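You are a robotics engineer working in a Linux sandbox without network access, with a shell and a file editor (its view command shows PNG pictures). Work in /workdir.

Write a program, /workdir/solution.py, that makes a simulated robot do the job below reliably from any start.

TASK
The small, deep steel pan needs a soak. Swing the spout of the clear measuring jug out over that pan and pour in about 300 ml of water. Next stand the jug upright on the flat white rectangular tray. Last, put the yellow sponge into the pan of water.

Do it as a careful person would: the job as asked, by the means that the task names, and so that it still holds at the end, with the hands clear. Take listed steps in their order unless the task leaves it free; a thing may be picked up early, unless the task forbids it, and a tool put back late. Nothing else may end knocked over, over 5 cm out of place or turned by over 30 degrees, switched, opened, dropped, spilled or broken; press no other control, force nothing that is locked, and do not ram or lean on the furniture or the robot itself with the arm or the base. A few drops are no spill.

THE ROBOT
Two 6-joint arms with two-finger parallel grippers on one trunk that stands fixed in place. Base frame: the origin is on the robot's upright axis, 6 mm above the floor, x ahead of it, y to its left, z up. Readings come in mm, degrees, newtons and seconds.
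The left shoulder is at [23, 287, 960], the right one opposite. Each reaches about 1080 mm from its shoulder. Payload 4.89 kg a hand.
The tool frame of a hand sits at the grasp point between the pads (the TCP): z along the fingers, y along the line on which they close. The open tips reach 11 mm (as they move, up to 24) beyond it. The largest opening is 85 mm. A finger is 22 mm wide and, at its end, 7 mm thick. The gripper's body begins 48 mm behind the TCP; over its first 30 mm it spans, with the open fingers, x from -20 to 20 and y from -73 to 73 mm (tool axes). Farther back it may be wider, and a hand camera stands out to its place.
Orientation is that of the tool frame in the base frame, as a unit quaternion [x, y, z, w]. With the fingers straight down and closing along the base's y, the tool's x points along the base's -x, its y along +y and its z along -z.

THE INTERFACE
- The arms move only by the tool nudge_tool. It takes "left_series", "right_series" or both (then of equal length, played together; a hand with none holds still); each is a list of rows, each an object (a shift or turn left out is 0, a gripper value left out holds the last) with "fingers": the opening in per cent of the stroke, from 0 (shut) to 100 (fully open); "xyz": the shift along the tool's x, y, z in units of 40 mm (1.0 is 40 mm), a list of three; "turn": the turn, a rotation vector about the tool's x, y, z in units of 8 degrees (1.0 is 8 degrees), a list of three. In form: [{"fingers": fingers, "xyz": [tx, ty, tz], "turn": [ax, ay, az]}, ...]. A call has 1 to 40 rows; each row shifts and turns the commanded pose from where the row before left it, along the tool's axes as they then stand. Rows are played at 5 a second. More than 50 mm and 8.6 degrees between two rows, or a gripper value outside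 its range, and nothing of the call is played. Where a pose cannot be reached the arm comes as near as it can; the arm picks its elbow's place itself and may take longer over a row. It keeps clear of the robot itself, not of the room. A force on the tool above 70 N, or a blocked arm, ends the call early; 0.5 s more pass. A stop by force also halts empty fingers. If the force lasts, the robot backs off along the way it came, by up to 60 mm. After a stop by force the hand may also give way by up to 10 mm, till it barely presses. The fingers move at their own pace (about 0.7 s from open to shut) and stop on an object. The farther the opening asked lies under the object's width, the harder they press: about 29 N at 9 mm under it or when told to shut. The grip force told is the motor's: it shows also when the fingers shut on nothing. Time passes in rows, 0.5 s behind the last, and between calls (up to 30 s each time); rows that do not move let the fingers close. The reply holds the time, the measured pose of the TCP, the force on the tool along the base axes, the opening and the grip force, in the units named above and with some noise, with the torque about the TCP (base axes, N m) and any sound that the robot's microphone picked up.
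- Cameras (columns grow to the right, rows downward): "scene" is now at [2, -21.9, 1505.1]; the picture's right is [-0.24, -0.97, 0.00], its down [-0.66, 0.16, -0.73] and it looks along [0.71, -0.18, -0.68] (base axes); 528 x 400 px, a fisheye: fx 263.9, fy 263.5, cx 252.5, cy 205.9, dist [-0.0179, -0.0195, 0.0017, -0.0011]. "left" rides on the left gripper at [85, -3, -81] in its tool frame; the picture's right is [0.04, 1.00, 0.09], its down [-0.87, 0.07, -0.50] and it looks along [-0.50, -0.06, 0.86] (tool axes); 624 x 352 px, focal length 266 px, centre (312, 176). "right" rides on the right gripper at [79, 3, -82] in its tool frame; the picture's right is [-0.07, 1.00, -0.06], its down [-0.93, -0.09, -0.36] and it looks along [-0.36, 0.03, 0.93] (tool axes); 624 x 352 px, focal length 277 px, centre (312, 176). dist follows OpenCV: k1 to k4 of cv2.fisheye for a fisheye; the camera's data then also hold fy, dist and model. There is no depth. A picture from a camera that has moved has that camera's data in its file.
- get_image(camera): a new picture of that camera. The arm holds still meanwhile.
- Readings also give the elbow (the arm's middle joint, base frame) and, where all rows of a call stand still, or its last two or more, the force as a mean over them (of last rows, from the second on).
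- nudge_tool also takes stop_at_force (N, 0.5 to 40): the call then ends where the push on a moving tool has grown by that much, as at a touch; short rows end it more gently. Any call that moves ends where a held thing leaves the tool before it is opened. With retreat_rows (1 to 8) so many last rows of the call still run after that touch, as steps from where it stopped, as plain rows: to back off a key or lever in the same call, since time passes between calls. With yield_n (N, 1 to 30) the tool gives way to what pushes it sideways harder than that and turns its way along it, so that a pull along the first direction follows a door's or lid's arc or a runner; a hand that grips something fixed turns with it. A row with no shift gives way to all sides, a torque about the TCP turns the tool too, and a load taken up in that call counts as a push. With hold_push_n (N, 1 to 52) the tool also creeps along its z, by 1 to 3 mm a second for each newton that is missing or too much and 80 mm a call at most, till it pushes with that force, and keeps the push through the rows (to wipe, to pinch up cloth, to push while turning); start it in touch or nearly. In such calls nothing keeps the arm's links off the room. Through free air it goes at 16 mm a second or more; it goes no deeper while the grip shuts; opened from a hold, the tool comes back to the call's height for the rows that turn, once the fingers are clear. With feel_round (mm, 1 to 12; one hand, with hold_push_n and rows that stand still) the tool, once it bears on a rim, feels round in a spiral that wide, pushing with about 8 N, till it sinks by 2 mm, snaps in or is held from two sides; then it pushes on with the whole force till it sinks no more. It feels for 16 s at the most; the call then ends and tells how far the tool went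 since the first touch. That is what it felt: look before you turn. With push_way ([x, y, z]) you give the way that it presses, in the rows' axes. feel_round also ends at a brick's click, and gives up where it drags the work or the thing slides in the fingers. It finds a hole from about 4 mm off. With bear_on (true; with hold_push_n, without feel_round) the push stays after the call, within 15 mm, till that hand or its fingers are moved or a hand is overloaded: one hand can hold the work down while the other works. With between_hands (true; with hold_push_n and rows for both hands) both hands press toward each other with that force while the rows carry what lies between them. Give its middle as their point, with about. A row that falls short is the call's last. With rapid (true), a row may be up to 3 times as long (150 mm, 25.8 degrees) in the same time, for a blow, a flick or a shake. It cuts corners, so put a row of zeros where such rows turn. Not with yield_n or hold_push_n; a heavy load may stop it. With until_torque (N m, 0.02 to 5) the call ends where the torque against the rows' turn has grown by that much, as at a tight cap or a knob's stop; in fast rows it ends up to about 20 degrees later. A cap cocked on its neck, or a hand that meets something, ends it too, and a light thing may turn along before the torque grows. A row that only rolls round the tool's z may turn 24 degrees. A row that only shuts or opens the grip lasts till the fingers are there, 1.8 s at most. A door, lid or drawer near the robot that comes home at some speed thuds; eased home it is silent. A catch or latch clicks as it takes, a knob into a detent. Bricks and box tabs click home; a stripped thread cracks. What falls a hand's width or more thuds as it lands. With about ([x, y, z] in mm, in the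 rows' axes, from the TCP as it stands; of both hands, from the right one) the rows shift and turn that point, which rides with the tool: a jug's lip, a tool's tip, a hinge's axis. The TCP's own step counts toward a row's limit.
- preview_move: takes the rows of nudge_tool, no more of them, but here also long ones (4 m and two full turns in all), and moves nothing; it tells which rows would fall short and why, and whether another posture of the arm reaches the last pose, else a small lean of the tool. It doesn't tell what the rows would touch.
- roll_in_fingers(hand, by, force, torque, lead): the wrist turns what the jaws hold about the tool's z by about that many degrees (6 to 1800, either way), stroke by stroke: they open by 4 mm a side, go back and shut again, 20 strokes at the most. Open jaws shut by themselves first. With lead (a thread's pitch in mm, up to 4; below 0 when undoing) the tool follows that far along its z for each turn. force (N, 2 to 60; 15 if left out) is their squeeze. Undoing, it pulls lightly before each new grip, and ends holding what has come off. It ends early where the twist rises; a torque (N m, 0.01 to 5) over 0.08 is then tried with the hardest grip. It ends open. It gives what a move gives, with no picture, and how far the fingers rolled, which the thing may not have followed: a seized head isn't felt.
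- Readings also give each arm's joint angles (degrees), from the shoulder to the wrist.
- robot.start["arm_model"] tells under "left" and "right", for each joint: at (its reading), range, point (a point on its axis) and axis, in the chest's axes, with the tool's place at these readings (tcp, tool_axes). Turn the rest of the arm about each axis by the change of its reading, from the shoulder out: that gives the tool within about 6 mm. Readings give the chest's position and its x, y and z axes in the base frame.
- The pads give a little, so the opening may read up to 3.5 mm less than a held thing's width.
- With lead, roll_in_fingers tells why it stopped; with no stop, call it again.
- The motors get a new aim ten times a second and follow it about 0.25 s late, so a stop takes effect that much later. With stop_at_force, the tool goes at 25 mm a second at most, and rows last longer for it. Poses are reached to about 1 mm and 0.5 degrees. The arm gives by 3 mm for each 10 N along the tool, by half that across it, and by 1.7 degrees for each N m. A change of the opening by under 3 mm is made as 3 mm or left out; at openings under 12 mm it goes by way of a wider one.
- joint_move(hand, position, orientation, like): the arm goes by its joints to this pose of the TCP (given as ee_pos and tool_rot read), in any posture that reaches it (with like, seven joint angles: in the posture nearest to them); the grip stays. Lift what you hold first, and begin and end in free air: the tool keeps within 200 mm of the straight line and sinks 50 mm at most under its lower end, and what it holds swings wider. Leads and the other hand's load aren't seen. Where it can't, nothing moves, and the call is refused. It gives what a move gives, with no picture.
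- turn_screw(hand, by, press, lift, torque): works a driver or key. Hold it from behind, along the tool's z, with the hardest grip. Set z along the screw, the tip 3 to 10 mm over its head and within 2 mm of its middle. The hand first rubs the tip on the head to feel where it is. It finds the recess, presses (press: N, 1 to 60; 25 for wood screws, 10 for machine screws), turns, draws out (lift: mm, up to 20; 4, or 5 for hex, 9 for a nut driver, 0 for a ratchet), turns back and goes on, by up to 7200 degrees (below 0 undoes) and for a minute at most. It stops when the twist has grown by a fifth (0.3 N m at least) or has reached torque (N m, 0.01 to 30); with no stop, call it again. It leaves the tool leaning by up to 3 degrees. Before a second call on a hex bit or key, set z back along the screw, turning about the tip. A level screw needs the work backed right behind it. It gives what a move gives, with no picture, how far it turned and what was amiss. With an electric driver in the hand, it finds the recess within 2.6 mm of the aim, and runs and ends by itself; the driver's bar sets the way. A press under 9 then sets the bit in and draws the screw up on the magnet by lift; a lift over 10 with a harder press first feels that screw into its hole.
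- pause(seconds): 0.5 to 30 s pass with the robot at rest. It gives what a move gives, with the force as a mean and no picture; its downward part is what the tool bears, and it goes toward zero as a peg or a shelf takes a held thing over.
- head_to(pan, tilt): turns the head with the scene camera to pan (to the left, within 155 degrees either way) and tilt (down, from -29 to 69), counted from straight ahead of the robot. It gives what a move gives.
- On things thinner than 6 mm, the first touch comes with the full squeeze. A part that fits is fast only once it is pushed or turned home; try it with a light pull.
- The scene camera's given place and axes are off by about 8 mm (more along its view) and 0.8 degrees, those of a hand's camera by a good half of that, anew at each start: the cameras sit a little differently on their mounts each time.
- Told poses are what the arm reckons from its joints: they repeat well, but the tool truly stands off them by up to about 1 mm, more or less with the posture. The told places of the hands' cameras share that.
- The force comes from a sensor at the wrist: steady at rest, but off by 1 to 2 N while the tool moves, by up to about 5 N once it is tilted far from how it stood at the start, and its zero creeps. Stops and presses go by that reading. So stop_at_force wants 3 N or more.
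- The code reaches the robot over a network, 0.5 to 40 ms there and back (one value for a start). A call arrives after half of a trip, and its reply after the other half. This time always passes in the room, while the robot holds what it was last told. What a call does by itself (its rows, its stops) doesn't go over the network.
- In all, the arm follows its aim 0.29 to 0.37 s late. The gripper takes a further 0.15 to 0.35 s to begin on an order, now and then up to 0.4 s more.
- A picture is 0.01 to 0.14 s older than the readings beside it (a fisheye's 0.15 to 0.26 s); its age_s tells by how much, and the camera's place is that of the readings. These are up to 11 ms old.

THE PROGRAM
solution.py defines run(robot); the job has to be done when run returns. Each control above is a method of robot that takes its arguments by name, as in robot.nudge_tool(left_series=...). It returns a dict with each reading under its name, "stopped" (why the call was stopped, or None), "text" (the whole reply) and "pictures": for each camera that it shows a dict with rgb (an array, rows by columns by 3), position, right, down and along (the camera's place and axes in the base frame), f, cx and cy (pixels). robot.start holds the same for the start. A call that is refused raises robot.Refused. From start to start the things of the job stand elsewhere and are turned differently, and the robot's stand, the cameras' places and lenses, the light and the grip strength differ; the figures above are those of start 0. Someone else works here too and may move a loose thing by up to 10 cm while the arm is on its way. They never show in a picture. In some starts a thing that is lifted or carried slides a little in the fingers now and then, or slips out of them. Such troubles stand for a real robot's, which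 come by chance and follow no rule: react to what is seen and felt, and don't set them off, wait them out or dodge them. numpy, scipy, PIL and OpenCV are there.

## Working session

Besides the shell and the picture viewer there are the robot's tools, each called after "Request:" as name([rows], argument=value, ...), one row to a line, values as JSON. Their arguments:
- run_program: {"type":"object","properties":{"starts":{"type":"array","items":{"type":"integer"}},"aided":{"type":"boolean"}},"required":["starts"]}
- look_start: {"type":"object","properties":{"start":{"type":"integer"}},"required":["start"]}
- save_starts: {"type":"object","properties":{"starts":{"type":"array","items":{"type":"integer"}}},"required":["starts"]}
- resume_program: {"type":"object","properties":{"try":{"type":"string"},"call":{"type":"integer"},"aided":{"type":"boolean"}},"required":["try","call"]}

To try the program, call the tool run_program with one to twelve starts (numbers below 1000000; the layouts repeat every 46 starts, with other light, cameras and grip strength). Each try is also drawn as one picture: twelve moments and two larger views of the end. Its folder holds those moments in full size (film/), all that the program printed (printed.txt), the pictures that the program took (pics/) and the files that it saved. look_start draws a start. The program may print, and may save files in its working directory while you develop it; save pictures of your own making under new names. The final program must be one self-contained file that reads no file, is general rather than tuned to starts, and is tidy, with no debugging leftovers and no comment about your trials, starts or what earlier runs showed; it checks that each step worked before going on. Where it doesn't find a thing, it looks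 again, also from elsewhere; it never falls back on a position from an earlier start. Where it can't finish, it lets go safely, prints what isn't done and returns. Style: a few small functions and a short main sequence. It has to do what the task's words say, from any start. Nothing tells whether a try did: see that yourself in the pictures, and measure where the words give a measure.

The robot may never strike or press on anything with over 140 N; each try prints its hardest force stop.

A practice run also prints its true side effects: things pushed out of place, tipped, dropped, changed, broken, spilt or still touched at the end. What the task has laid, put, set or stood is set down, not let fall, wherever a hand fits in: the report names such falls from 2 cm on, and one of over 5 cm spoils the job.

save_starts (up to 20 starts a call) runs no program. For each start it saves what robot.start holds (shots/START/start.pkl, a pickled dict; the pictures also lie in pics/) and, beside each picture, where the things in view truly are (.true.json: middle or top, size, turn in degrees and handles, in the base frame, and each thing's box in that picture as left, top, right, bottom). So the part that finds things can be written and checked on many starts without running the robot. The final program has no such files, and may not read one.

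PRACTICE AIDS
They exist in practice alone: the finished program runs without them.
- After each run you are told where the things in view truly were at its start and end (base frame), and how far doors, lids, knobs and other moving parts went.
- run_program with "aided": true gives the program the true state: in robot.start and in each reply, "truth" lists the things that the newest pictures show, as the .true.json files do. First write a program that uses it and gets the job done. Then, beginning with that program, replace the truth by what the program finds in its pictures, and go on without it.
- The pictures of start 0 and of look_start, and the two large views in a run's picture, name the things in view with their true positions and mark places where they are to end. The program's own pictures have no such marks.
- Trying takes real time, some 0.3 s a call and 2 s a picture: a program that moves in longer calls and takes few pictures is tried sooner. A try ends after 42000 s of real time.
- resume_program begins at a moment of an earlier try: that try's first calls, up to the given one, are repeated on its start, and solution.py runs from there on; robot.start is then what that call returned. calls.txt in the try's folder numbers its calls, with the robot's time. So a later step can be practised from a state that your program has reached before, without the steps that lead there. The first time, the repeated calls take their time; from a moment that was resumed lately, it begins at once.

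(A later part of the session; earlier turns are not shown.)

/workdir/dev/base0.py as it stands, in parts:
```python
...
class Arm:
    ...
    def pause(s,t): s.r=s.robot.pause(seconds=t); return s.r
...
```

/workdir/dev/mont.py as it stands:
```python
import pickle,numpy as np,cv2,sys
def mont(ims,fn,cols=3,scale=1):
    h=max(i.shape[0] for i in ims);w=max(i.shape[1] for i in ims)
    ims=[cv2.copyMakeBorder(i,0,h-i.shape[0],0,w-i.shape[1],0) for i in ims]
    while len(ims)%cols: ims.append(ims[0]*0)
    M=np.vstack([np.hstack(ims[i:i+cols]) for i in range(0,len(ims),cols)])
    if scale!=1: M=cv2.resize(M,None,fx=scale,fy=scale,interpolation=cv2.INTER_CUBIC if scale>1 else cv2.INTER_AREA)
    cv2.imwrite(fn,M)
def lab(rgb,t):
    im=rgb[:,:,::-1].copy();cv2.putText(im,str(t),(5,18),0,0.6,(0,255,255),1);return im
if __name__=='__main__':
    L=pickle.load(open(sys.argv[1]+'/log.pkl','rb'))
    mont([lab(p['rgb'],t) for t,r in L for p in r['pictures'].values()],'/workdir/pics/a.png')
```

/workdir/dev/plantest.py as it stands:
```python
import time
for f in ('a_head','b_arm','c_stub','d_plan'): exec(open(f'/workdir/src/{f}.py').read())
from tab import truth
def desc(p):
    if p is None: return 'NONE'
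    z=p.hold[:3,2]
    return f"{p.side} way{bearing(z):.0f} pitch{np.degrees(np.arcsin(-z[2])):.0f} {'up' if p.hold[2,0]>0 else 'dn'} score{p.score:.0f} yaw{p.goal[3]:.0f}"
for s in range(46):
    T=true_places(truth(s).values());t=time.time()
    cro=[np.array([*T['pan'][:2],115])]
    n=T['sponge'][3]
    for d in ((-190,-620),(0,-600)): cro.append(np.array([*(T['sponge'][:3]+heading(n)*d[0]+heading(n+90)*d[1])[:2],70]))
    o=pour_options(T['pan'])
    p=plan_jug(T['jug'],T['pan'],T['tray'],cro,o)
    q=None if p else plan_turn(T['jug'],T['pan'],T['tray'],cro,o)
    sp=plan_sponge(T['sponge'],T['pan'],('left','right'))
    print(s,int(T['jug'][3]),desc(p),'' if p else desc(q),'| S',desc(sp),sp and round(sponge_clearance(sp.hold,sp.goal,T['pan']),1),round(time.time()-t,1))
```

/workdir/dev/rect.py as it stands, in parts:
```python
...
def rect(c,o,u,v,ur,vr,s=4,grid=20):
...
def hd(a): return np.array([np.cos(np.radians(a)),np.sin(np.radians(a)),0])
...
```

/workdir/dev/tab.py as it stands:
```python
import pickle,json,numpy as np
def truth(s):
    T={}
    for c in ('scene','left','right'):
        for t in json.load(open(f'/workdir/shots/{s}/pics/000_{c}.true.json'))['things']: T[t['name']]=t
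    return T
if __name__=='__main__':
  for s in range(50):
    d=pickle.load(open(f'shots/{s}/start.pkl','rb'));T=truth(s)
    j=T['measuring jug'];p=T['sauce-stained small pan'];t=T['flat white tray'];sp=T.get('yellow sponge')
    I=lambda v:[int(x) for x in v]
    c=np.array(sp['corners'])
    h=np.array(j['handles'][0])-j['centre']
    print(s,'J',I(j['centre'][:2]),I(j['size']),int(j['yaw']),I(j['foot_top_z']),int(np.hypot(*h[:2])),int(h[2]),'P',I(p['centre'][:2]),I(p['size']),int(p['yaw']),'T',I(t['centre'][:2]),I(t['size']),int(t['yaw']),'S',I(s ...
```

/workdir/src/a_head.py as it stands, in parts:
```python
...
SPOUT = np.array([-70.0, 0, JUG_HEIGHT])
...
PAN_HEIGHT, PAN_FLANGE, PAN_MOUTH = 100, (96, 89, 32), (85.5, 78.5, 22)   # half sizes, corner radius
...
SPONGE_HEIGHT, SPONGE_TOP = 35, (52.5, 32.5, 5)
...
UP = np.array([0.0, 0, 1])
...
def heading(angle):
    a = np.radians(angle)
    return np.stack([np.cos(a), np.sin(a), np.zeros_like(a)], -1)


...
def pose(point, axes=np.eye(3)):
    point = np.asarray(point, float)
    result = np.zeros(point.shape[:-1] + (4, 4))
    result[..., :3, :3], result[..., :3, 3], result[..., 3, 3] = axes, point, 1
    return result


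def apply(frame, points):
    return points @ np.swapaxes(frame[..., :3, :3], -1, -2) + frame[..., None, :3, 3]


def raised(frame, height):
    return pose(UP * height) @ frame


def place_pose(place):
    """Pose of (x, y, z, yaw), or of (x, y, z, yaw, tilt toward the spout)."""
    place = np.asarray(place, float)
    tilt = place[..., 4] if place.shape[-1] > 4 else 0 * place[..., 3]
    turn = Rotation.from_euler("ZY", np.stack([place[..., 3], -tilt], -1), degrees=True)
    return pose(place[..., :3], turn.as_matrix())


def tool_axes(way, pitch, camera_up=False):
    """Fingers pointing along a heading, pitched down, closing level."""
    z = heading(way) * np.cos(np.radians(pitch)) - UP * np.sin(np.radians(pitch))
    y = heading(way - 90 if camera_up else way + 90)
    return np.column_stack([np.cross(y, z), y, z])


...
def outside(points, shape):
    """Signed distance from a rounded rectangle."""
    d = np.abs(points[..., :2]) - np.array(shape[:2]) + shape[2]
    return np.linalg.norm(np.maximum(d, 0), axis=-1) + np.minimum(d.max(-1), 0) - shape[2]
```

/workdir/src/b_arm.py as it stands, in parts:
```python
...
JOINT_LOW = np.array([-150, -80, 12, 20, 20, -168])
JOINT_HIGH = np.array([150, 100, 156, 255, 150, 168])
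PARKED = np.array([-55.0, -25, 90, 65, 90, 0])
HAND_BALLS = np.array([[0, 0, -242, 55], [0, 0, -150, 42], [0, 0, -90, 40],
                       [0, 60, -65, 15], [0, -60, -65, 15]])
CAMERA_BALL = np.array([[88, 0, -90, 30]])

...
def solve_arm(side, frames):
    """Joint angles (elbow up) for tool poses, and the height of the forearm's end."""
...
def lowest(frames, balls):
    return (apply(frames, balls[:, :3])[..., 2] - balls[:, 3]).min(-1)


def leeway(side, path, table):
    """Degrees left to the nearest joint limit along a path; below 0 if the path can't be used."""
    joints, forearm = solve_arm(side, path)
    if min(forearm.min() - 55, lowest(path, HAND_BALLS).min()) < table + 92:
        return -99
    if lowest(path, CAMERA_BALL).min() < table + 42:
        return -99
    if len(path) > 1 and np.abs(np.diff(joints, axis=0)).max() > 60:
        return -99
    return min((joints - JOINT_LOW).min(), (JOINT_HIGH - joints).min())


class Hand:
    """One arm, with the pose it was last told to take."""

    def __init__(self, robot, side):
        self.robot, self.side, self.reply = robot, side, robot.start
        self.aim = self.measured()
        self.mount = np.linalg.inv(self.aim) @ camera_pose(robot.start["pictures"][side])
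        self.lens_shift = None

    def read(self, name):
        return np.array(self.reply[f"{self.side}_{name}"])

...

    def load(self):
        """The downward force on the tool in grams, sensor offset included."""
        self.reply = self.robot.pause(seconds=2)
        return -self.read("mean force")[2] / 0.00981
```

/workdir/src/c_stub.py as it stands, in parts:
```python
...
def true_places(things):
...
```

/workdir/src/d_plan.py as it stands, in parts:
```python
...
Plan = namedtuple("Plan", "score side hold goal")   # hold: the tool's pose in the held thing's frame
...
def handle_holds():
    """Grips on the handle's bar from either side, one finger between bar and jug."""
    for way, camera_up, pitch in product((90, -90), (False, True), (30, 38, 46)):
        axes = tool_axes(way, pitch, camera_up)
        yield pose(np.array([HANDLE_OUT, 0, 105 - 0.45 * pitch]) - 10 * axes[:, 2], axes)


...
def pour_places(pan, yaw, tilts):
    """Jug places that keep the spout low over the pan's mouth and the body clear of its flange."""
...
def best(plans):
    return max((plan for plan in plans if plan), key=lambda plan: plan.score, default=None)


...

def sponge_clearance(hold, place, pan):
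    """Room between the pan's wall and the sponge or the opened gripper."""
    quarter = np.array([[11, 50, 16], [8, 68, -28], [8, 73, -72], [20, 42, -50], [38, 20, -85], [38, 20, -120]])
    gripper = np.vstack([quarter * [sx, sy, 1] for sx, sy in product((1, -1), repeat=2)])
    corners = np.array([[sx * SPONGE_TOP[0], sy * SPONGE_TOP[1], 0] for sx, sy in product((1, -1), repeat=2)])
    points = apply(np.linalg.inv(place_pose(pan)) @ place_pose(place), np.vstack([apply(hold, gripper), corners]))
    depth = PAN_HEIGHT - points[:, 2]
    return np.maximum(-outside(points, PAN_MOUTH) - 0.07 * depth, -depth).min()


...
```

Request:
run_program(starts=[22,5003], aided=true)

```text
start 22: the program ran to its end; ended at 214 s after 79 calls; force stops 0; side effects: none; picture: runs/006_start22/film.png
truly, at the start (base frame, mm): measuring jug middle [648.0, -156.0, 945.0], turned 175.0 degrees; sauce-stained small pan middle [996.0, 51.0, 922.0], turned 0.0 degrees; flat white tray middle [580.0, 100.0, 878.0], turned 4.0 degrees; yellow sponge middle [797.0, 183.0, 890.0]
truly, at the end (base frame, mm): measuring jug middle [648.0, -156.0, 945.0], turned 175.0 degrees; sauce-stained small pan middle [996.0, 51.0, 922.0], turned 0.0 degrees; flat white tray middle [580.0, 100.0, 878.0], turned 4.0 degrees; yellow sponge middle [797.0, 183.0, 890.0]; dish brush middle [975.0, -134.0, 892.0], turned -8.0 degrees
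first 37.5 -19 [-2.12 -0.2   0.19] [ 0.09 -0.03  0.16] [ 8.501e+02 -5.000e-01  1.131e+03]
again 40.0 -18 [-2.13 -0.14  0.18] [ 0.08 -0.02  0.13] [ 8.501e+02 -5.000e-01  1.131e+03]
fromB 46.0 -102 [-1.93 -0.27  1.  ] [0.15 0.07 0.19] [ 8.5100e+02 -3.0000e-01  1.1308e+03]
fromD 53.8 -156 [-1.87 -0.8   1.53] [0.18 0.11 0.24] [ 8.5060e+02 -6.0000e-01  1.1306e+03]
D-C 59.2 -167 [-1.02 -0.5   1.64] [0.19 0.23 0.17] [ 8.506e+02 -7.000e-01  1.131e+03]
B 66.5 -146 [-1.75 -0.35  1.43] [0.15 0.14 0.18] [ 8.5060e+02 -8.0000e-01  1.1308e+03]
B-C 71.9 -110 [-0.99 -0.34  1.08] [0.15 0.13 0.17] [ 8.5070e+02 -9.0000e-01  1.1311e+03]
D-up 81.2 -164 [-1.46 -0.91  1.61] [0.19 0.17 0.21] [ 8.5040e+02 -9.0000e-01  1.1305e+03]
B-up 90.0 -173 [-1.47 -0.46  1.7 ] [0.2  0.2  0.18] [ 8.5050e+02 -9.0000e-01  1.1307e+03]
up 95.4 -149 [-1.49 -0.42  1.46] [0.16 0.12 0.16] [ 8.5050e+02 -9.0000e-01  1.1305e+03]
down 100.8 -60 [-1.7  -0.19  0.59] [0.14 0.03 0.19] [ 8.5020e+02 -8.0000e-01  1.1303e+03]
fromB 106.7 -141 [-1.78 -0.29  1.38] [0.15 0.12 0.17] [ 8.5100e+02 -7.0000e-01  1.1308e+03]
fromD 114.5 -92 [-1.73 -0.4   0.9 ] [0.12 0.05 0.16] [ 8.5050e+02 -1.0000e+00  1.1306e+03]
D-C 119.9 -62 [-0.96 -0.3   0.61] [0.13 0.1  0.12] [ 8.5060e+02 -8.0000e-01  1.1309e+03]
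B 127.3 -82 [-1.28  0.22  0.8 ] [0.11 0.12 0.1 ] [ 850.8   -1.4 1130.8]
B-C 132.7 -135 [-1.23 -0.04  1.32] [0.14 0.14 0.12] [ 851.2   -1.5 1130.8]
D-up 141.9 -168 [-1.81 -1.01  1.65] [0.21 0.16 0.25] [ 850.6   -1.3 1130.6]
B-up 150.7 -137 [-1.47 -0.59  1.34] [0.18 0.13 0.18] [ 851.1   -1.7 1130.6]
up 156.1 -185 [-1.28 -0.37  1.81] [0.19 0.2  0.17] [ 851.1   -1.3 1130.8]
down 161.5 -52 [-1.93 -0.88  0.51] [ 0.18 -0.02  0.25] [ 851.1   -1.3 1130.4]
rest 174.5 -45 [-1.91 -0.9   0.44] [ 0.15 -0.03  0.22] [ 851.1   -1.3 1130.4]
rest 187.6 -46 [-1.9  -0.85  0.45] [ 0.15 -0.01  0.22] [ 851.1   -1.3 1130.4]
rest 200.7 -45 [-1.86 -0.89  0.44] [ 0.14 -0.01  0.22] [ 851.1   -1.3 1130.4]
rest 213.7 -47 [-1.94 -0.94  0.46] [ 0.18 -0.03  0.28] [ 851.1   -1.3 1130.4]

start 5003: the program ran to its end; ended at 215 s after 79 calls; force stops 0; side effects: none; picture: runs/006_start5003/film.png
truly, at the start (base frame, mm): measuring jug middle [537.0, -240.0, 951.0], turned -31.0 degrees; sauce-stained small pan middle [989.0, 3.0, 928.0], turned 89.0 degrees; flat white tray middle [622.0, 133.0, 884.0], turned 86.0 degrees; yellow sponge middle [817.0, 161.0, 896.0]
truly, at the end (base frame, mm): measuring jug middle [537.0, -240.0, 951.0], turned -31.0 degrees; sauce-stained small pan middle [989.0, 3.0, 928.0], turned 89.0 degrees; flat white tray middle [622.0, 133.0, 884.0], turned 86.0 degrees; yellow sponge middle [817.0, 161.0, 896.0]; dish brush middle [922.0, -226.0, 898.0], turned -65.0 degrees; dirty crew mug middle [527.0, -665.0, 921.0], turned -103.0 degrees
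first 37.5 251 [ 3.32  0.3  -2.46] [-0.17 -0.06 -0.27] [ 8.497e+02 -5.000e-01  1.130e+03]
again 40.0 252 [ 3.33  0.29 -2.47] [-0.14 -0.01 -0.26] [ 8.497e+02 -5.000e-01  1.130e+03]
fromB 46.0 197 [ 3.75  0.72 -1.93] [-0.12  0.08 -0.28] [ 8.4980e+02 -5.0000e-01  1.1304e+03]
fromD 53.9 269 [ 2.88 -0.23 -2.64] [-0.13 -0.09 -0.17] [ 8.4970e+02 -1.0000e-01  1.1299e+03]
D-C 59.4 196 [ 3.5   0.78 -1.92] [-0.13  0.11 -0.28] [ 8.5040e+02 -1.0000e-01  1.1299e+03]
B 66.9 149 [ 3.47  0.83 -1.46] [-0.12  0.12 -0.28] [ 8.5090e+02 -3.0000e-01  1.1301e+03]
B-C 72.3 211 [ 3.68  0.44 -2.07] [-0.13  0.04 -0.26] [ 8.5050e+02 -6.0000e-01  1.1306e+03]
D-up 81.8 181 [ 3.6   0.24 -1.78] [-0.1   0.06 -0.21] [ 849.7   -1.2 1130.4]
B-up 90.7 140 [ 3.47 -0.03 -1.37] [-0.06  0.11 -0.2 ] [ 8.505e+02 -8.000e-01  1.130e+03]
up 96.2 160 [ 3.68  0.13 -1.57] [-0.1   0.08 -0.23] [ 8.5060e+02 -3.0000e-01  1.1305e+03]
down 101.7 261 [ 3.54  0.28 -2.56] [-0.14 -0.03 -0.24] [ 8.5030e+02 -4.0000e-01  1.1299e+03]
fromB 107.7 179 [ 3.33  0.36 -1.76] [-0.12  0.05 -0.24] [ 8.5080e+02 -6.0000e-01  1.1303e+03]
fromD 115.6 218 [ 2.53 -0.03 -2.14] [-0.12 -0.06 -0.18] [ 8.5060e+02 -8.0000e-01  1.1303e+03]
D-C 121.0 182 [ 3.48  0.14 -1.79] [-0.11  0.08 -0.23] [ 850.8   -1.2 1130.6]
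B 128.5 158 [ 3.06  0.3  -1.55] [-0.12  0.05 -0.23] [ 8.5030e+02 -5.0000e-01  1.1301e+03]
B-C 134.0 160 [ 3.74  0.11 -1.57] [-0.1   0.12 -0.25] [ 8.5070e+02 -3.0000e-01  1.1306e+03]
D-up 143.3 157 [ 3.23  0.09 -1.54] [-0.09  0.07 -0.21] [ 8.5090e+02 -8.0000e-01  1.1301e+03]
B-up 152.3 199 [ 3.56  0.53 -1.95] [-0.14  0.05 -0.27] [ 850.8   -1.6 1130.5]
up 157.8 189 [ 3.52  0.36 -1.85] [-0.11  0.07 -0.25] [ 850.8   -1.2 1130. ]
down 163.2 248 [ 3.26  0.02 -2.43] [-0.12 -0.01 -0.22] [ 8.5080e+02 -1.1000e+00  1.1303e+03]
rest 176.3 249 [ 3.25  0.07 -2.44] [-0.13 -0.02 -0.25] [ 8.5080e+02 -1.1000e+00  1.1302e+03]
rest 189.3 255 [ 3.28  0.07 -2.5 ] [-0.15 -0.03 -0.27] [ 8.5080e+02 -1.1000e+00  1.1303e+03]
rest 202.3 249 [ 3.27  0.09 -2.44] [-0.12  0.01 -0.24] [ 8.5080e+02 -1.1000e+00  1.1303e+03]
rest 215.4 244 [ 3.31 -0.03 -2.39] [-0.13 -0.01 -0.25] [ 8.5080e+02 -1.1000e+00  1.1302e+03]
```

```bash
cd /workdir/dev; python3 - <<'E'
from rect import *
import re
ims=[]
for run in ('006_start22','006_start5003'):
    L=dict(pickle.load(open(f'/workdir/runs/{run}/log.pkl','rb')))
    for k,ax in (('side',0),('front',1)):
        T=L[k]['L']; c=dict(L[k]['pictures']['right']); c['rgb']=(255*(c['rgb']/255.)**.5).astype(np.uint8)
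        ims.append(rect(c,T[:3,3],T[:3,ax],-T[:3,2],(-100,130),(-30,200),2))
    F=[];Tq=[]
    for line in open(f'/workdir/runs/{run}/printed.txt'):
        v=re.findall(r'\[([^\]]*)\]',line); F.append(np.fromstring(v[0],sep=' '));Tq.append(np.fromstring(v[1],sep=' '))
    F=np.array(F);Tq=np.array(Tq);z=np.array([0.814,-0.296,-0.5])
    for Lz in (0.12,0.13,.142,.15,.16,.17): print(Lz,(Tq+Lz*np.cross(z,F)).std(0).round(4))
mont(ims,'/workdir/pics/a.png',4)
E
```

```text
0.12 [0.0138 0.024  0.0178]
0.13 [0.0136 0.0209 0.0176]
0.142 [0.0138 0.0186 0.0181]
0.15 [0.0143 0.0182 0.0189]
0.16 [0.0151 0.019  0.0202]
0.17 [0.0163 0.0211 0.022 ]
0.12 [0.0134 0.0218 0.0203]
0.13 [0.0136 0.0203 0.0216]
0.142 [0.014  0.0194 0.0234]
0.15 [0.0144 0.0194 0.0247]
0.16 [0.015  0.0202 0.0265]
0.17 [0.0157 0.0216 0.0285]
```

View /workdir/pics/a.png

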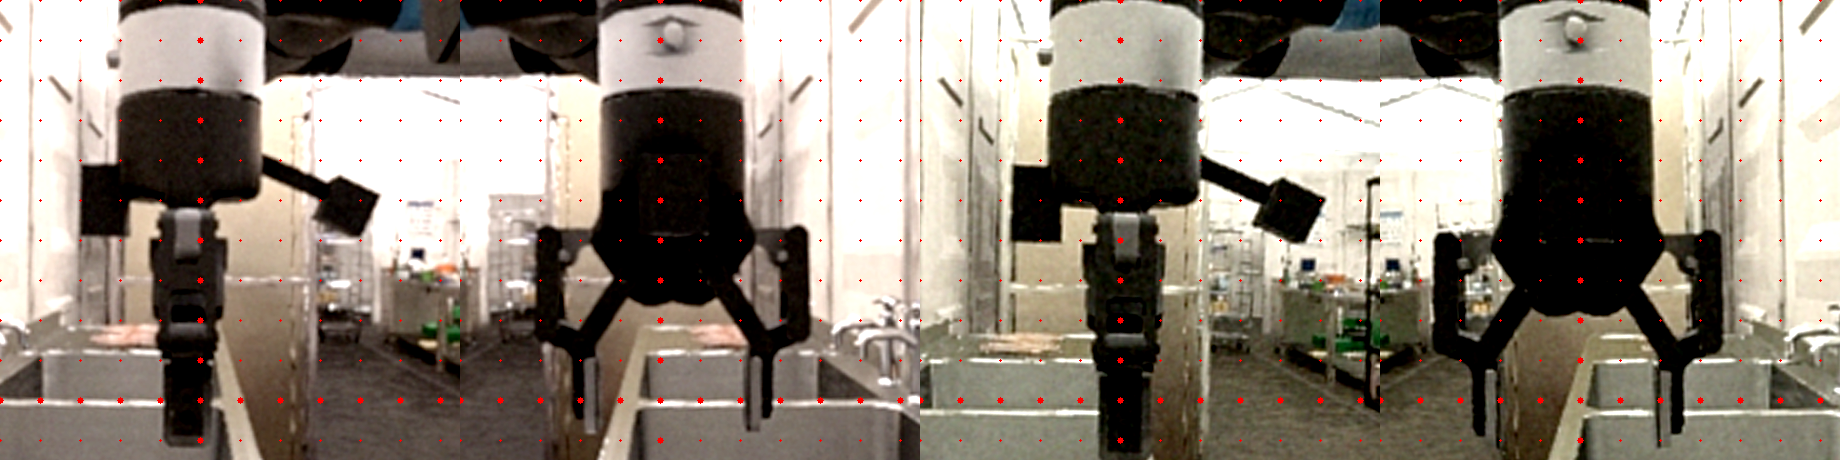

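```bash
cd /workdir; python3 - <<'E'
import re
s=open('src/b_arm.py').read()
s=s.replace("""HAND_BALLS = np.array([[0, 0, -242, 55], [0, 0, -150, 42], [0, 0, -90, 40],
                       [0, 60, -65, 15], [0, -60, -65, 15]])
CAMERA_BALL = np.array([[88, 0, -90, 30]])""","""HAND_BALLS = np.array([[0, 0, -242, 55], [0, 0, -170, 40], [0, 0, -115, 40], [-42, 0, -98, 24],
                       [0, 60, -65, 15], [0, -60, -65, 15]])        # x, y, z, radius in the tool frame
CAMERA_BALL = np.array([[88, 0, -94, 28]])
SENSOR_BACK = 142                       # from the TCP to the wrist's force sensor""")
s=s.replace("-168","-169").replace("150, 168","154, 169")
a=s.index("def leeway"); b=s.index("class Hand")
s=s[:a]+'''def joint_room(joints):
    return np.minimum(joints - JOINT_LOW, JOINT_HIGH - joints).min(-1)


def leeway(side, path, table):
    """Degrees left to the nearest joint limit along a path; below 0 if the path can't be used."""
    joints, forearm = solve_arm(side, path)
    if (min(forearm.min() - 55, lowest(path, HAND_BALLS).min()) < table + 92
            or lowest(path, CAMERA_BALL).min() < table + 42
            or np.abs(np.diff(joints, axis=0)).max(initial=0) > 60):
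        return -99
    return joint_room(joints).min()


'''+s[b:]
a=s.index("    def load")
s=s[:a]+'''    def moment(self, readings=8):
        """Mean torque about the wrist sensor (N m). Unlike the force, it repeats from move to move."""
        moments = []
        for _ in range(readings):
            self.reply = self.robot.pause(seconds=0.5)
            arm = self.aim[:3, 2] * SENSOR_BACK / 1000
            moments.append(self.read("torque") + np.cross(arm, self.read("mean force")))
        return np.mean(moments, axis=0)


'''
open('src/b_arm.py','w').write(s)
s=open('src/d_plan.py').read()
a=s.index("def sponge_clearance")
s=s[:a]+'''def gripper_outline():
    """Points on the gripper, opened to let the sponge go, that could meet the pan."""
    half = [[x, y, z] for x in (-11, 11) for y, z in ((50, 16), (68, -26), (72, -40), (73, -55), (73, -80))]
    half += [[x, 20, z] for x, z in ((-58, -79), (-58, -118), (-20, -48), (20, -48), (66, -90), (90, -78), (102, -100))]
    return np.vstack([half, np.multiply(half, [1, -1, 1])])


def plan_drop(side, hold, start, pan):
    """Where the held sponge is let go in the pan: as low and as level as reach and rim allow."""
    swing, ahead, dip, height = (grid.ravel() for grid in np.meshgrid(
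        np.arange(-90, 91, 5), (-16, -8, 0, 8, 16), (0, 8, 16, 24), (7, 12, 17, 23, 30)))
    yaw = start[3] + swing
    places = np.column_stack([pan[:3] + heading(yaw) * ahead[:, None] + UP * height[:, None], yaw, -dip])
    corners = np.array(list(product(*[(-half, half) for half in SPONGE_TOP[:2]], (0, SPONGE_HEIGHT))))
    points = apply(np.linalg.inv(place_pose(pan)) @ place_pose(places),
                   np.vstack([apply(hold, gripper_outline()), corners]))
    depth = PAN_HEIGHT - points[..., 2]
    clearance = np.maximum(-outside(points, PAN_MOUTH) - 0.07 * depth, -depth).min(-1)
    first = solve_arm(side, np.array([raised(place_pose(start) @ hold, up) for up in (0, 130)]))[0]
    last = [solve_arm(side, raised(place_pose(places) @ hold, up))[0] for up in (0, 110)]
    room = np.minimum(joint_room(np.array(last)).min(0), joint_room(first).min())
    score = np.minimum(room, 12) / 2 + 2 * np.minimum(clearance, 8) - height / 2 - dip / 8 - np.abs(swing) / 100
    score[(room <= 0) | (points[..., 2].min(-1) < 3) | (np.abs(last[0] - first[0]).max(-1) > 150)] = -np.inf
    pick = score.argmax()
    return Plan(score[pick], side, hold, places[pick]) if np.isfinite(score[pick]) else None


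def plan_sponge(sponge, pan, sides):
    """The best grip across the sponge's width. The fingers may close a little askew: it turns to them."""
    plans = []
    for side, camera_up, pitch, back in product(sides, (False, True), (85, 70, 60, 50, 42), (0, 15, 30)):
        hold = pose([-back, 0, SPONGE_HEIGHT + 1], tool_axes(0, pitch, camera_up))
        for skew in (0, -8, 8, -16, 16) if camera_up else (0,):
            start = sponge + [0, 0, 0, skew]
            plan = plan_drop(side, hold, start, pan)
            if plan and leeway(side, place_pose([start]) @ hold, pan[2] - 65) > 0:
                plans.append(Plan(plan.score - abs(skew) / 5 - back / 15, side, hold, start))
    return best(plans)


'''
open('src/d_plan.py','w').write(s)
s=open('dev/plantest.py').read()
s=s.replace("sp and round(sponge_clearance(sp.hold,sp.goal,T['pan']),1)","sp and info(sp,T)")
s=s.replace("for s in range(46)","""def info(sp,T):
    d=plan_drop(sp.side,sp.hold,sp.goal,T['pan']);pan=T['pan']
    corners = np.array(list(product(*[(-half, half) for half in SPONGE_TOP[:2]], (0, SPONGE_HEIGHT))))
    points = apply(np.linalg.inv(place_pose(pan)) @ place_pose(d.goal),np.vstack([apply(sp.hold, gripper_outline()), corners]))
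    depth = PAN_HEIGHT - points[..., 2]
    cl=np.maximum(-outside(points, PAN_MOUTH) - 0.07 * depth, -depth).min(-1)
    return f"back{-sp.hold[0,3]:.0f} skew{sp.goal[3]-T['sponge'][3]:.0f} h{d.goal[2]-pan[2]:.0f} dip{-d.goal[4]:.0f} yaw{d.goal[3]:.0f} cl{cl:.1f}"
for s in range(46)""")
open('dev/plantest.py','w').write(s)
E
cd dev; python3 plantest.py
```

```text
0 65 NONE NONE | S right way0 pitch42 up score-30 yaw-3 back30 skew0 h30 dip8 yaw-3 cl-6.9 5.4
1 113 NONE right way-90 pitch46 dn score19 yaw180 | S left way0 pitch60 up score6 yaw21 back30 skew16 h17 dip8 yaw26 cl8.3 5.6
2 -49 NONE right way90 pitch38 up score6 yaw300 | S left way0 pitch42 up score-3 yaw20 back30 skew16 h30 dip16 yaw15 cl7.7 5.7
3 -4 right way-90 pitch46 dn score18 yaw100  | S left way0 pitch85 dn score18 yaw5 back-0 skew0 h7 dip-0 yaw-0 cl8.1 5.2
4 -122 left way90 pitch38 dn score25 yaw250  | S left way0 pitch60 up score5 yaw16 back30 skew16 h17 dip8 yaw6 cl7.4 5.1
5 163 left way90 pitch38 dn score17 yaw250  | S left way0 pitch50 up score2 yaw19 back-0 skew16 h17 dip-0 yaw24 cl4.3 5.0
6 -22 left way90 pitch46 dn score16 yaw310  | S left way0 pitch85 dn score18 yaw41 back-0 skew0 h7 dip-0 yaw11 cl9.1 5.1
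7 55 right way-90 pitch38 dn score16 yaw120  | S left way0 pitch70 dn score5 yaw-2 back30 skew0 h30 dip-0 yaw-12 cl8.5 5.2
8 -89 left way90 pitch38 dn score25 yaw270  | S left way0 pitch85 dn score15 yaw4 back30 skew0 h7 dip-0 yaw19 cl9.0 5.2
9 -30 right way-90 pitch38 dn score8 yaw120  | S right way0 pitch50 up score-23 yaw4 back30 skew8 h30 dip8 yaw4 cl-2.1 5.2
10 79 right way-90 pitch38 dn score19 yaw120  | S left way0 pitch70 dn score5 yaw2 back15 skew0 h30 dip-0 yaw-23 cl8.5 5.3
11 -17 right way-90 pitch46 dn score5 yaw100  | S left way0 pitch70 dn score13 yaw2 back30 skew0 h12 dip8 yaw2 cl9.4 5.3
12 -11 NONE right way-90 pitch46 dn score5 yaw140 | S left way0 pitch70 dn score11 yaw5 back30 skew0 h12 dip8 yaw-0 cl9.4 6.0
13 -164 right way-90 pitch46 up score14 yaw60  | S right way0 pitch85 dn score18 yaw-41 back-0 skew0 h7 dip-0 yaw-11 cl8.1 5.5
14 16 NONE right way-90 pitch38 dn score9 yaw160 | S left way0 pitch42 up score-23 yaw9 back-0 skew8 h23 dip-0 yaw-1 cl-5.1 5.7
15 -7 NONE right way90 pitch46 up score19 yaw20 | S left way0 pitch85 dn score17 yaw4 back15 skew0 h7 dip-0 yaw-31 cl8.2 5.6
16 -145 NONE left way90 pitch38 dn score17 yaw160 | S right way0 pitch60 dn score2 yaw-4 back30 skew0 h30 dip8 yaw21 cl8.4 5.5
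17 -134 left way90 pitch38 dn score24 yaw250  | S left way0 pitch60 up score6 yaw9 back-0 skew8 h7 dip-0 yaw-1 cl4.9 4.8
18 43 right way-90 pitch46 dn score13 yaw110  | S right way0 pitch42 up score-4 yaw-7 back-0 skew0 h12 dip8 yaw-7 cl0.8 4.6
19 98 right way-90 pitch46 dn score11 yaw100  | S right way0 pitch70 up score17 yaw-15 back-0 skew-8 h7 dip-0 yaw-20 cl8.1 4.7
20 -75 NONE right way90 pitch46 dn score21 yaw220 | S left way0 pitch70 up score9 yaw13 back-0 skew8 h17 dip-0 yaw13 cl7.4 5.3
21 -123 left way90 pitch38 dn score16 yaw240  | S left way0 pitch50 up score-8 yaw7 back-0 skew8 h12 dip-0 yaw-3 cl-0.7 4.9
22 175 left way90 pitch38 dn score17 yaw250  | S left way0 pitch50 up score-5 yaw9 back-0 skew8 h12 dip-0 yaw-1 cl1.1 4.7
23 170 left way90 pitch38 dn score19 yaw240  | S right way0 pitch60 up score11 yaw-6 back-0 skew0 h12 dip8 yaw-36 cl8.3 4.7
24 -4 right way-90 pitch46 dn score15 yaw110  | S right way0 pitch50 up score-3 yaw3 back-0 skew8 h12 dip8 yaw3 cl2.6 4.6
25 141 left way90 pitch38 dn score16 yaw240  | S right way0 pitch60 up score10 yaw-4 back-0 skew0 h7 dip-0 yaw-34 cl4.3 4.7
26 153 left way90 pitch46 dn score23 yaw270  | S left way0 pitch85 dn score18 yaw4 back15 skew0 h7 dip-0 yaw4 cl8.3 4.6
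27 9 NONE right way-90 pitch46 up score16 yaw240 | S left way0 pitch50 up score-13 yaw12 back-0 skew8 h7 dip-0 yaw12 cl-5.2 5.2
28 -129 left way90 pitch38 dn score21 yaw250  | S right way0 pitch50 dn score1 yaw-1 back30 skew0 h30 dip16 yaw29 cl7.0 4.8
29 -141 left way90 pitch38 dn score24 yaw260  | S left way0 pitch70 dn score10 yaw5 back30 skew0 h12 dip8 yaw-5 cl9.4 4.7
30 169 left way90 pitch38 dn score20 yaw250  | S right way0 pitch42 up score5 yaw-0 back-0 skew0 h17 dip8 yaw-10 cl4.1 4.8
31 -28 NONE NONE | S left way0 pitch70 up score6 yaw10 back15 skew8 h17 dip-0 yaw10 cl7.0 5.3
32 -163 left way90 pitch38 dn score24 yaw250  | S right way0 pitch60 up score14 yaw-2 back-0 skew0 h12 dip8 yaw-47 cl7.6 4.9
33 129 NONE right way-90 pitch46 up score11 yaw240 | S left way0 pitch42 up score-18 yaw5 back-0 skew8 h30 dip-0 yaw0 cl-1.0 5.3
34 -56 right way-90 pitch46 dn score6 yaw100  | S right way0 pitch60 up score13 yaw1 back-0 skew0 h12 dip8 yaw-9 cl7.3 4.8
35 -31 right way-90 pitch38 dn score8 yaw120  | S left way0 pitch42 up score-14 yaw6 back30 skew8 h30 dip16 yaw-4 cl3.0 5.0
36 142 left way90 pitch38 dn score16 yaw250  | S left way0 pitch50 up score-0 yaw10 back-0 skew8 h17 dip-0 yaw15 cl4.0 5.1
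37 156 right way-90 pitch46 dn score24 yaw90  | S right way0 pitch60 up score15 yaw-4 back-0 skew0 h12 dip8 yaw-14 cl8.4 5.2
38 -12 right way-90 pitch38 dn score10 yaw110  | S right way0 pitch50 up score-11 yaw-6 back-0 skew0 h7 dip-0 yaw-1 cl-3.9 5.2
39 169 left way90 pitch46 dn score23 yaw260  | S left way0 pitch60 up score7 yaw23 back-0 skew16 h7 dip-0 yaw18 cl3.9 5.1
40 107 NONE left way-90 pitch46 dn score17 yaw200 | S left way0 pitch85 dn score18 yaw42 back-0 skew0 h7 dip-0 yaw17 cl10.3 5.5
41 81 NONE right way-90 pitch38 dn score13 yaw200 | S left way0 pitch42 up score-22 yaw18 back30 skew16 h30 dip16 yaw8 cl-0.1 5.4
42 82 NONE right way-90 pitch38 up score8 yaw240 | S left way0 pitch42 up score-32 yaw5 back30 skew8 h30 dip8 yaw5 cl-6.9 5.7
43 77 right way-90 pitch38 dn score12 yaw120  | S left way0 pitch70 dn score13 yaw6 back30 skew0 h12 dip8 yaw-14 cl9.4 5.1
44 126 NONE right way-90 pitch46 dn score22 yaw200 | S left way0 pitch50 dn score-3 yaw-3 back30 skew0 h30 dip16 yaw-18 cl7.2 5.6
45 -162 left way90 pitch38 dn score18 yaw250  | S left way0 pitch50 up score-12 yaw15 back-0 skew8 h7 dip-0 yaw5 cl-4.1 5.1
```

```bash
cd /workdir/dev; python3 - <<'E'
from rect import *
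L={t:list(r['pictures'].values())[0] for t,r in pickle.load(open('/workdir/runs/004_start22/log.pkl','rb'))}
ims=[]
for k,z in (('pan',872),('pan2',872),('pan',950),('pan2',950),('pan',972),('pan2',972)):
    ims.append(rect(L[k],[1000,100,z],hd(0),hd(90),(-40,240),(-250,200),1.2))
mont(ims,'/workdir/pics/a.png',6)
for f in ('a_head','b_arm','c_stub','d_plan'): exec(open(f'/workdir/src/{f}.py').read())
from tab import truth
T=true_places(truth(0).values());pan=T['pan']
np.set_printoptions(precision=0,suppress=True)
for h in list(handle_holds())[6:9]:
  for yaw in (90,100,110,120,130):
    pl=pour_places(pan,yaw,np.linspace(25,78,6));J=place_pose(pl)
    q=solve_arm('right',J@h)[0]
    print(yaw,q[:,2],q[:,4],np.linalg.norm(pl[:,:2],axis=1).max()+60-np.linalg.norm(pan[:2]),apply(J,SPOUT[None])[:,0,2]-pan[2])
E
```

```text
90 [0. 0. 0. 0. 0. 0.] [103.  98.  93.  88.  83.  80.] 74.13539289828054 [234. 192. 166. 146. 130. 116.]
100 [ 0.  0.  3. 16. 21. 23.] [92. 86. 81. 75. 71. 67.] 39.70171888778896 [238. 194. 166. 146. 130. 116.]
110 [25. 29. 31. 31. 31. 28.] [81. 75. 69. 63. 58. 53.] 13.485944634404404 [234. 191. 166. 146. 130. 116.]
120 [41. 42. 41. 39. 34. 27.] [70. 63. 57. 51. 45. 41.] -11.10459628192109 [230. 190. 163. 144. 129. 116.]
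130 [50. 49. 47. 42. 35. 22.] [58. 52. 45. 39. 33. 29.] -34.15983551150896 [232. 191. 164. 145. 130. 116.]
90 [0. 0. 0. 0. 0. 0.] [98. 91. 85. 79. 74. 70.] 74.13539289828054 [234. 192. 166. 146. 130. 116.]
100 [ 0.  0.  0.  6. 13. 15.] [88. 80. 74. 67. 62. 57.] 39.70171888778896 [238. 194. 166. 146. 130. 116.]
110 [13. 22. 25. 25. 23. 17.] [77. 70. 62. 55. 49. 44.] 13.485944634404404 [234. 191. 166. 146. 130. 116.]
120 [34. 36. 35. 33. 27. 13.] [67. 59. 51. 44. 38. 32.] -11.10459628192109 [230. 190. 163. 144. 129. 116.]
130 [44. 43. 41. 36. 29.  2.] [57. 49. 41. 34. 27. 21.] -34.15983551150896 [232. 191. 164. 145. 130. 116.]
90 [0. 0. 0. 0. 0. 0.] [92. 84. 77. 71. 65. 60.] 74.13539289828054 [234. 192. 166. 146. 130. 116.]
100 [0. 0. 0. 0. 0. 0.] [83. 75. 67. 59. 53. 48.] 39.70171888778896 [238. 194. 166. 146. 130. 116.]
110 [ 0.  0. 11. 13.  9.  0.] [74. 65. 57. 49. 41. 35.] 13.485944634404404 [234. 191. 166. 146. 130. 116.]
120 [22. 26. 26. 23. 15.  0.] [65. 56. 47. 39. 31. 24.] -11.10459628192109 [230. 190. 163. 144. 129. 116.]
130 [34. 34. 32. 27. 19.  0.] [57. 48. 39. 30. 22. 14.] -34.15983551150896 [232. 191. 164. 145. 130. 116.]
```

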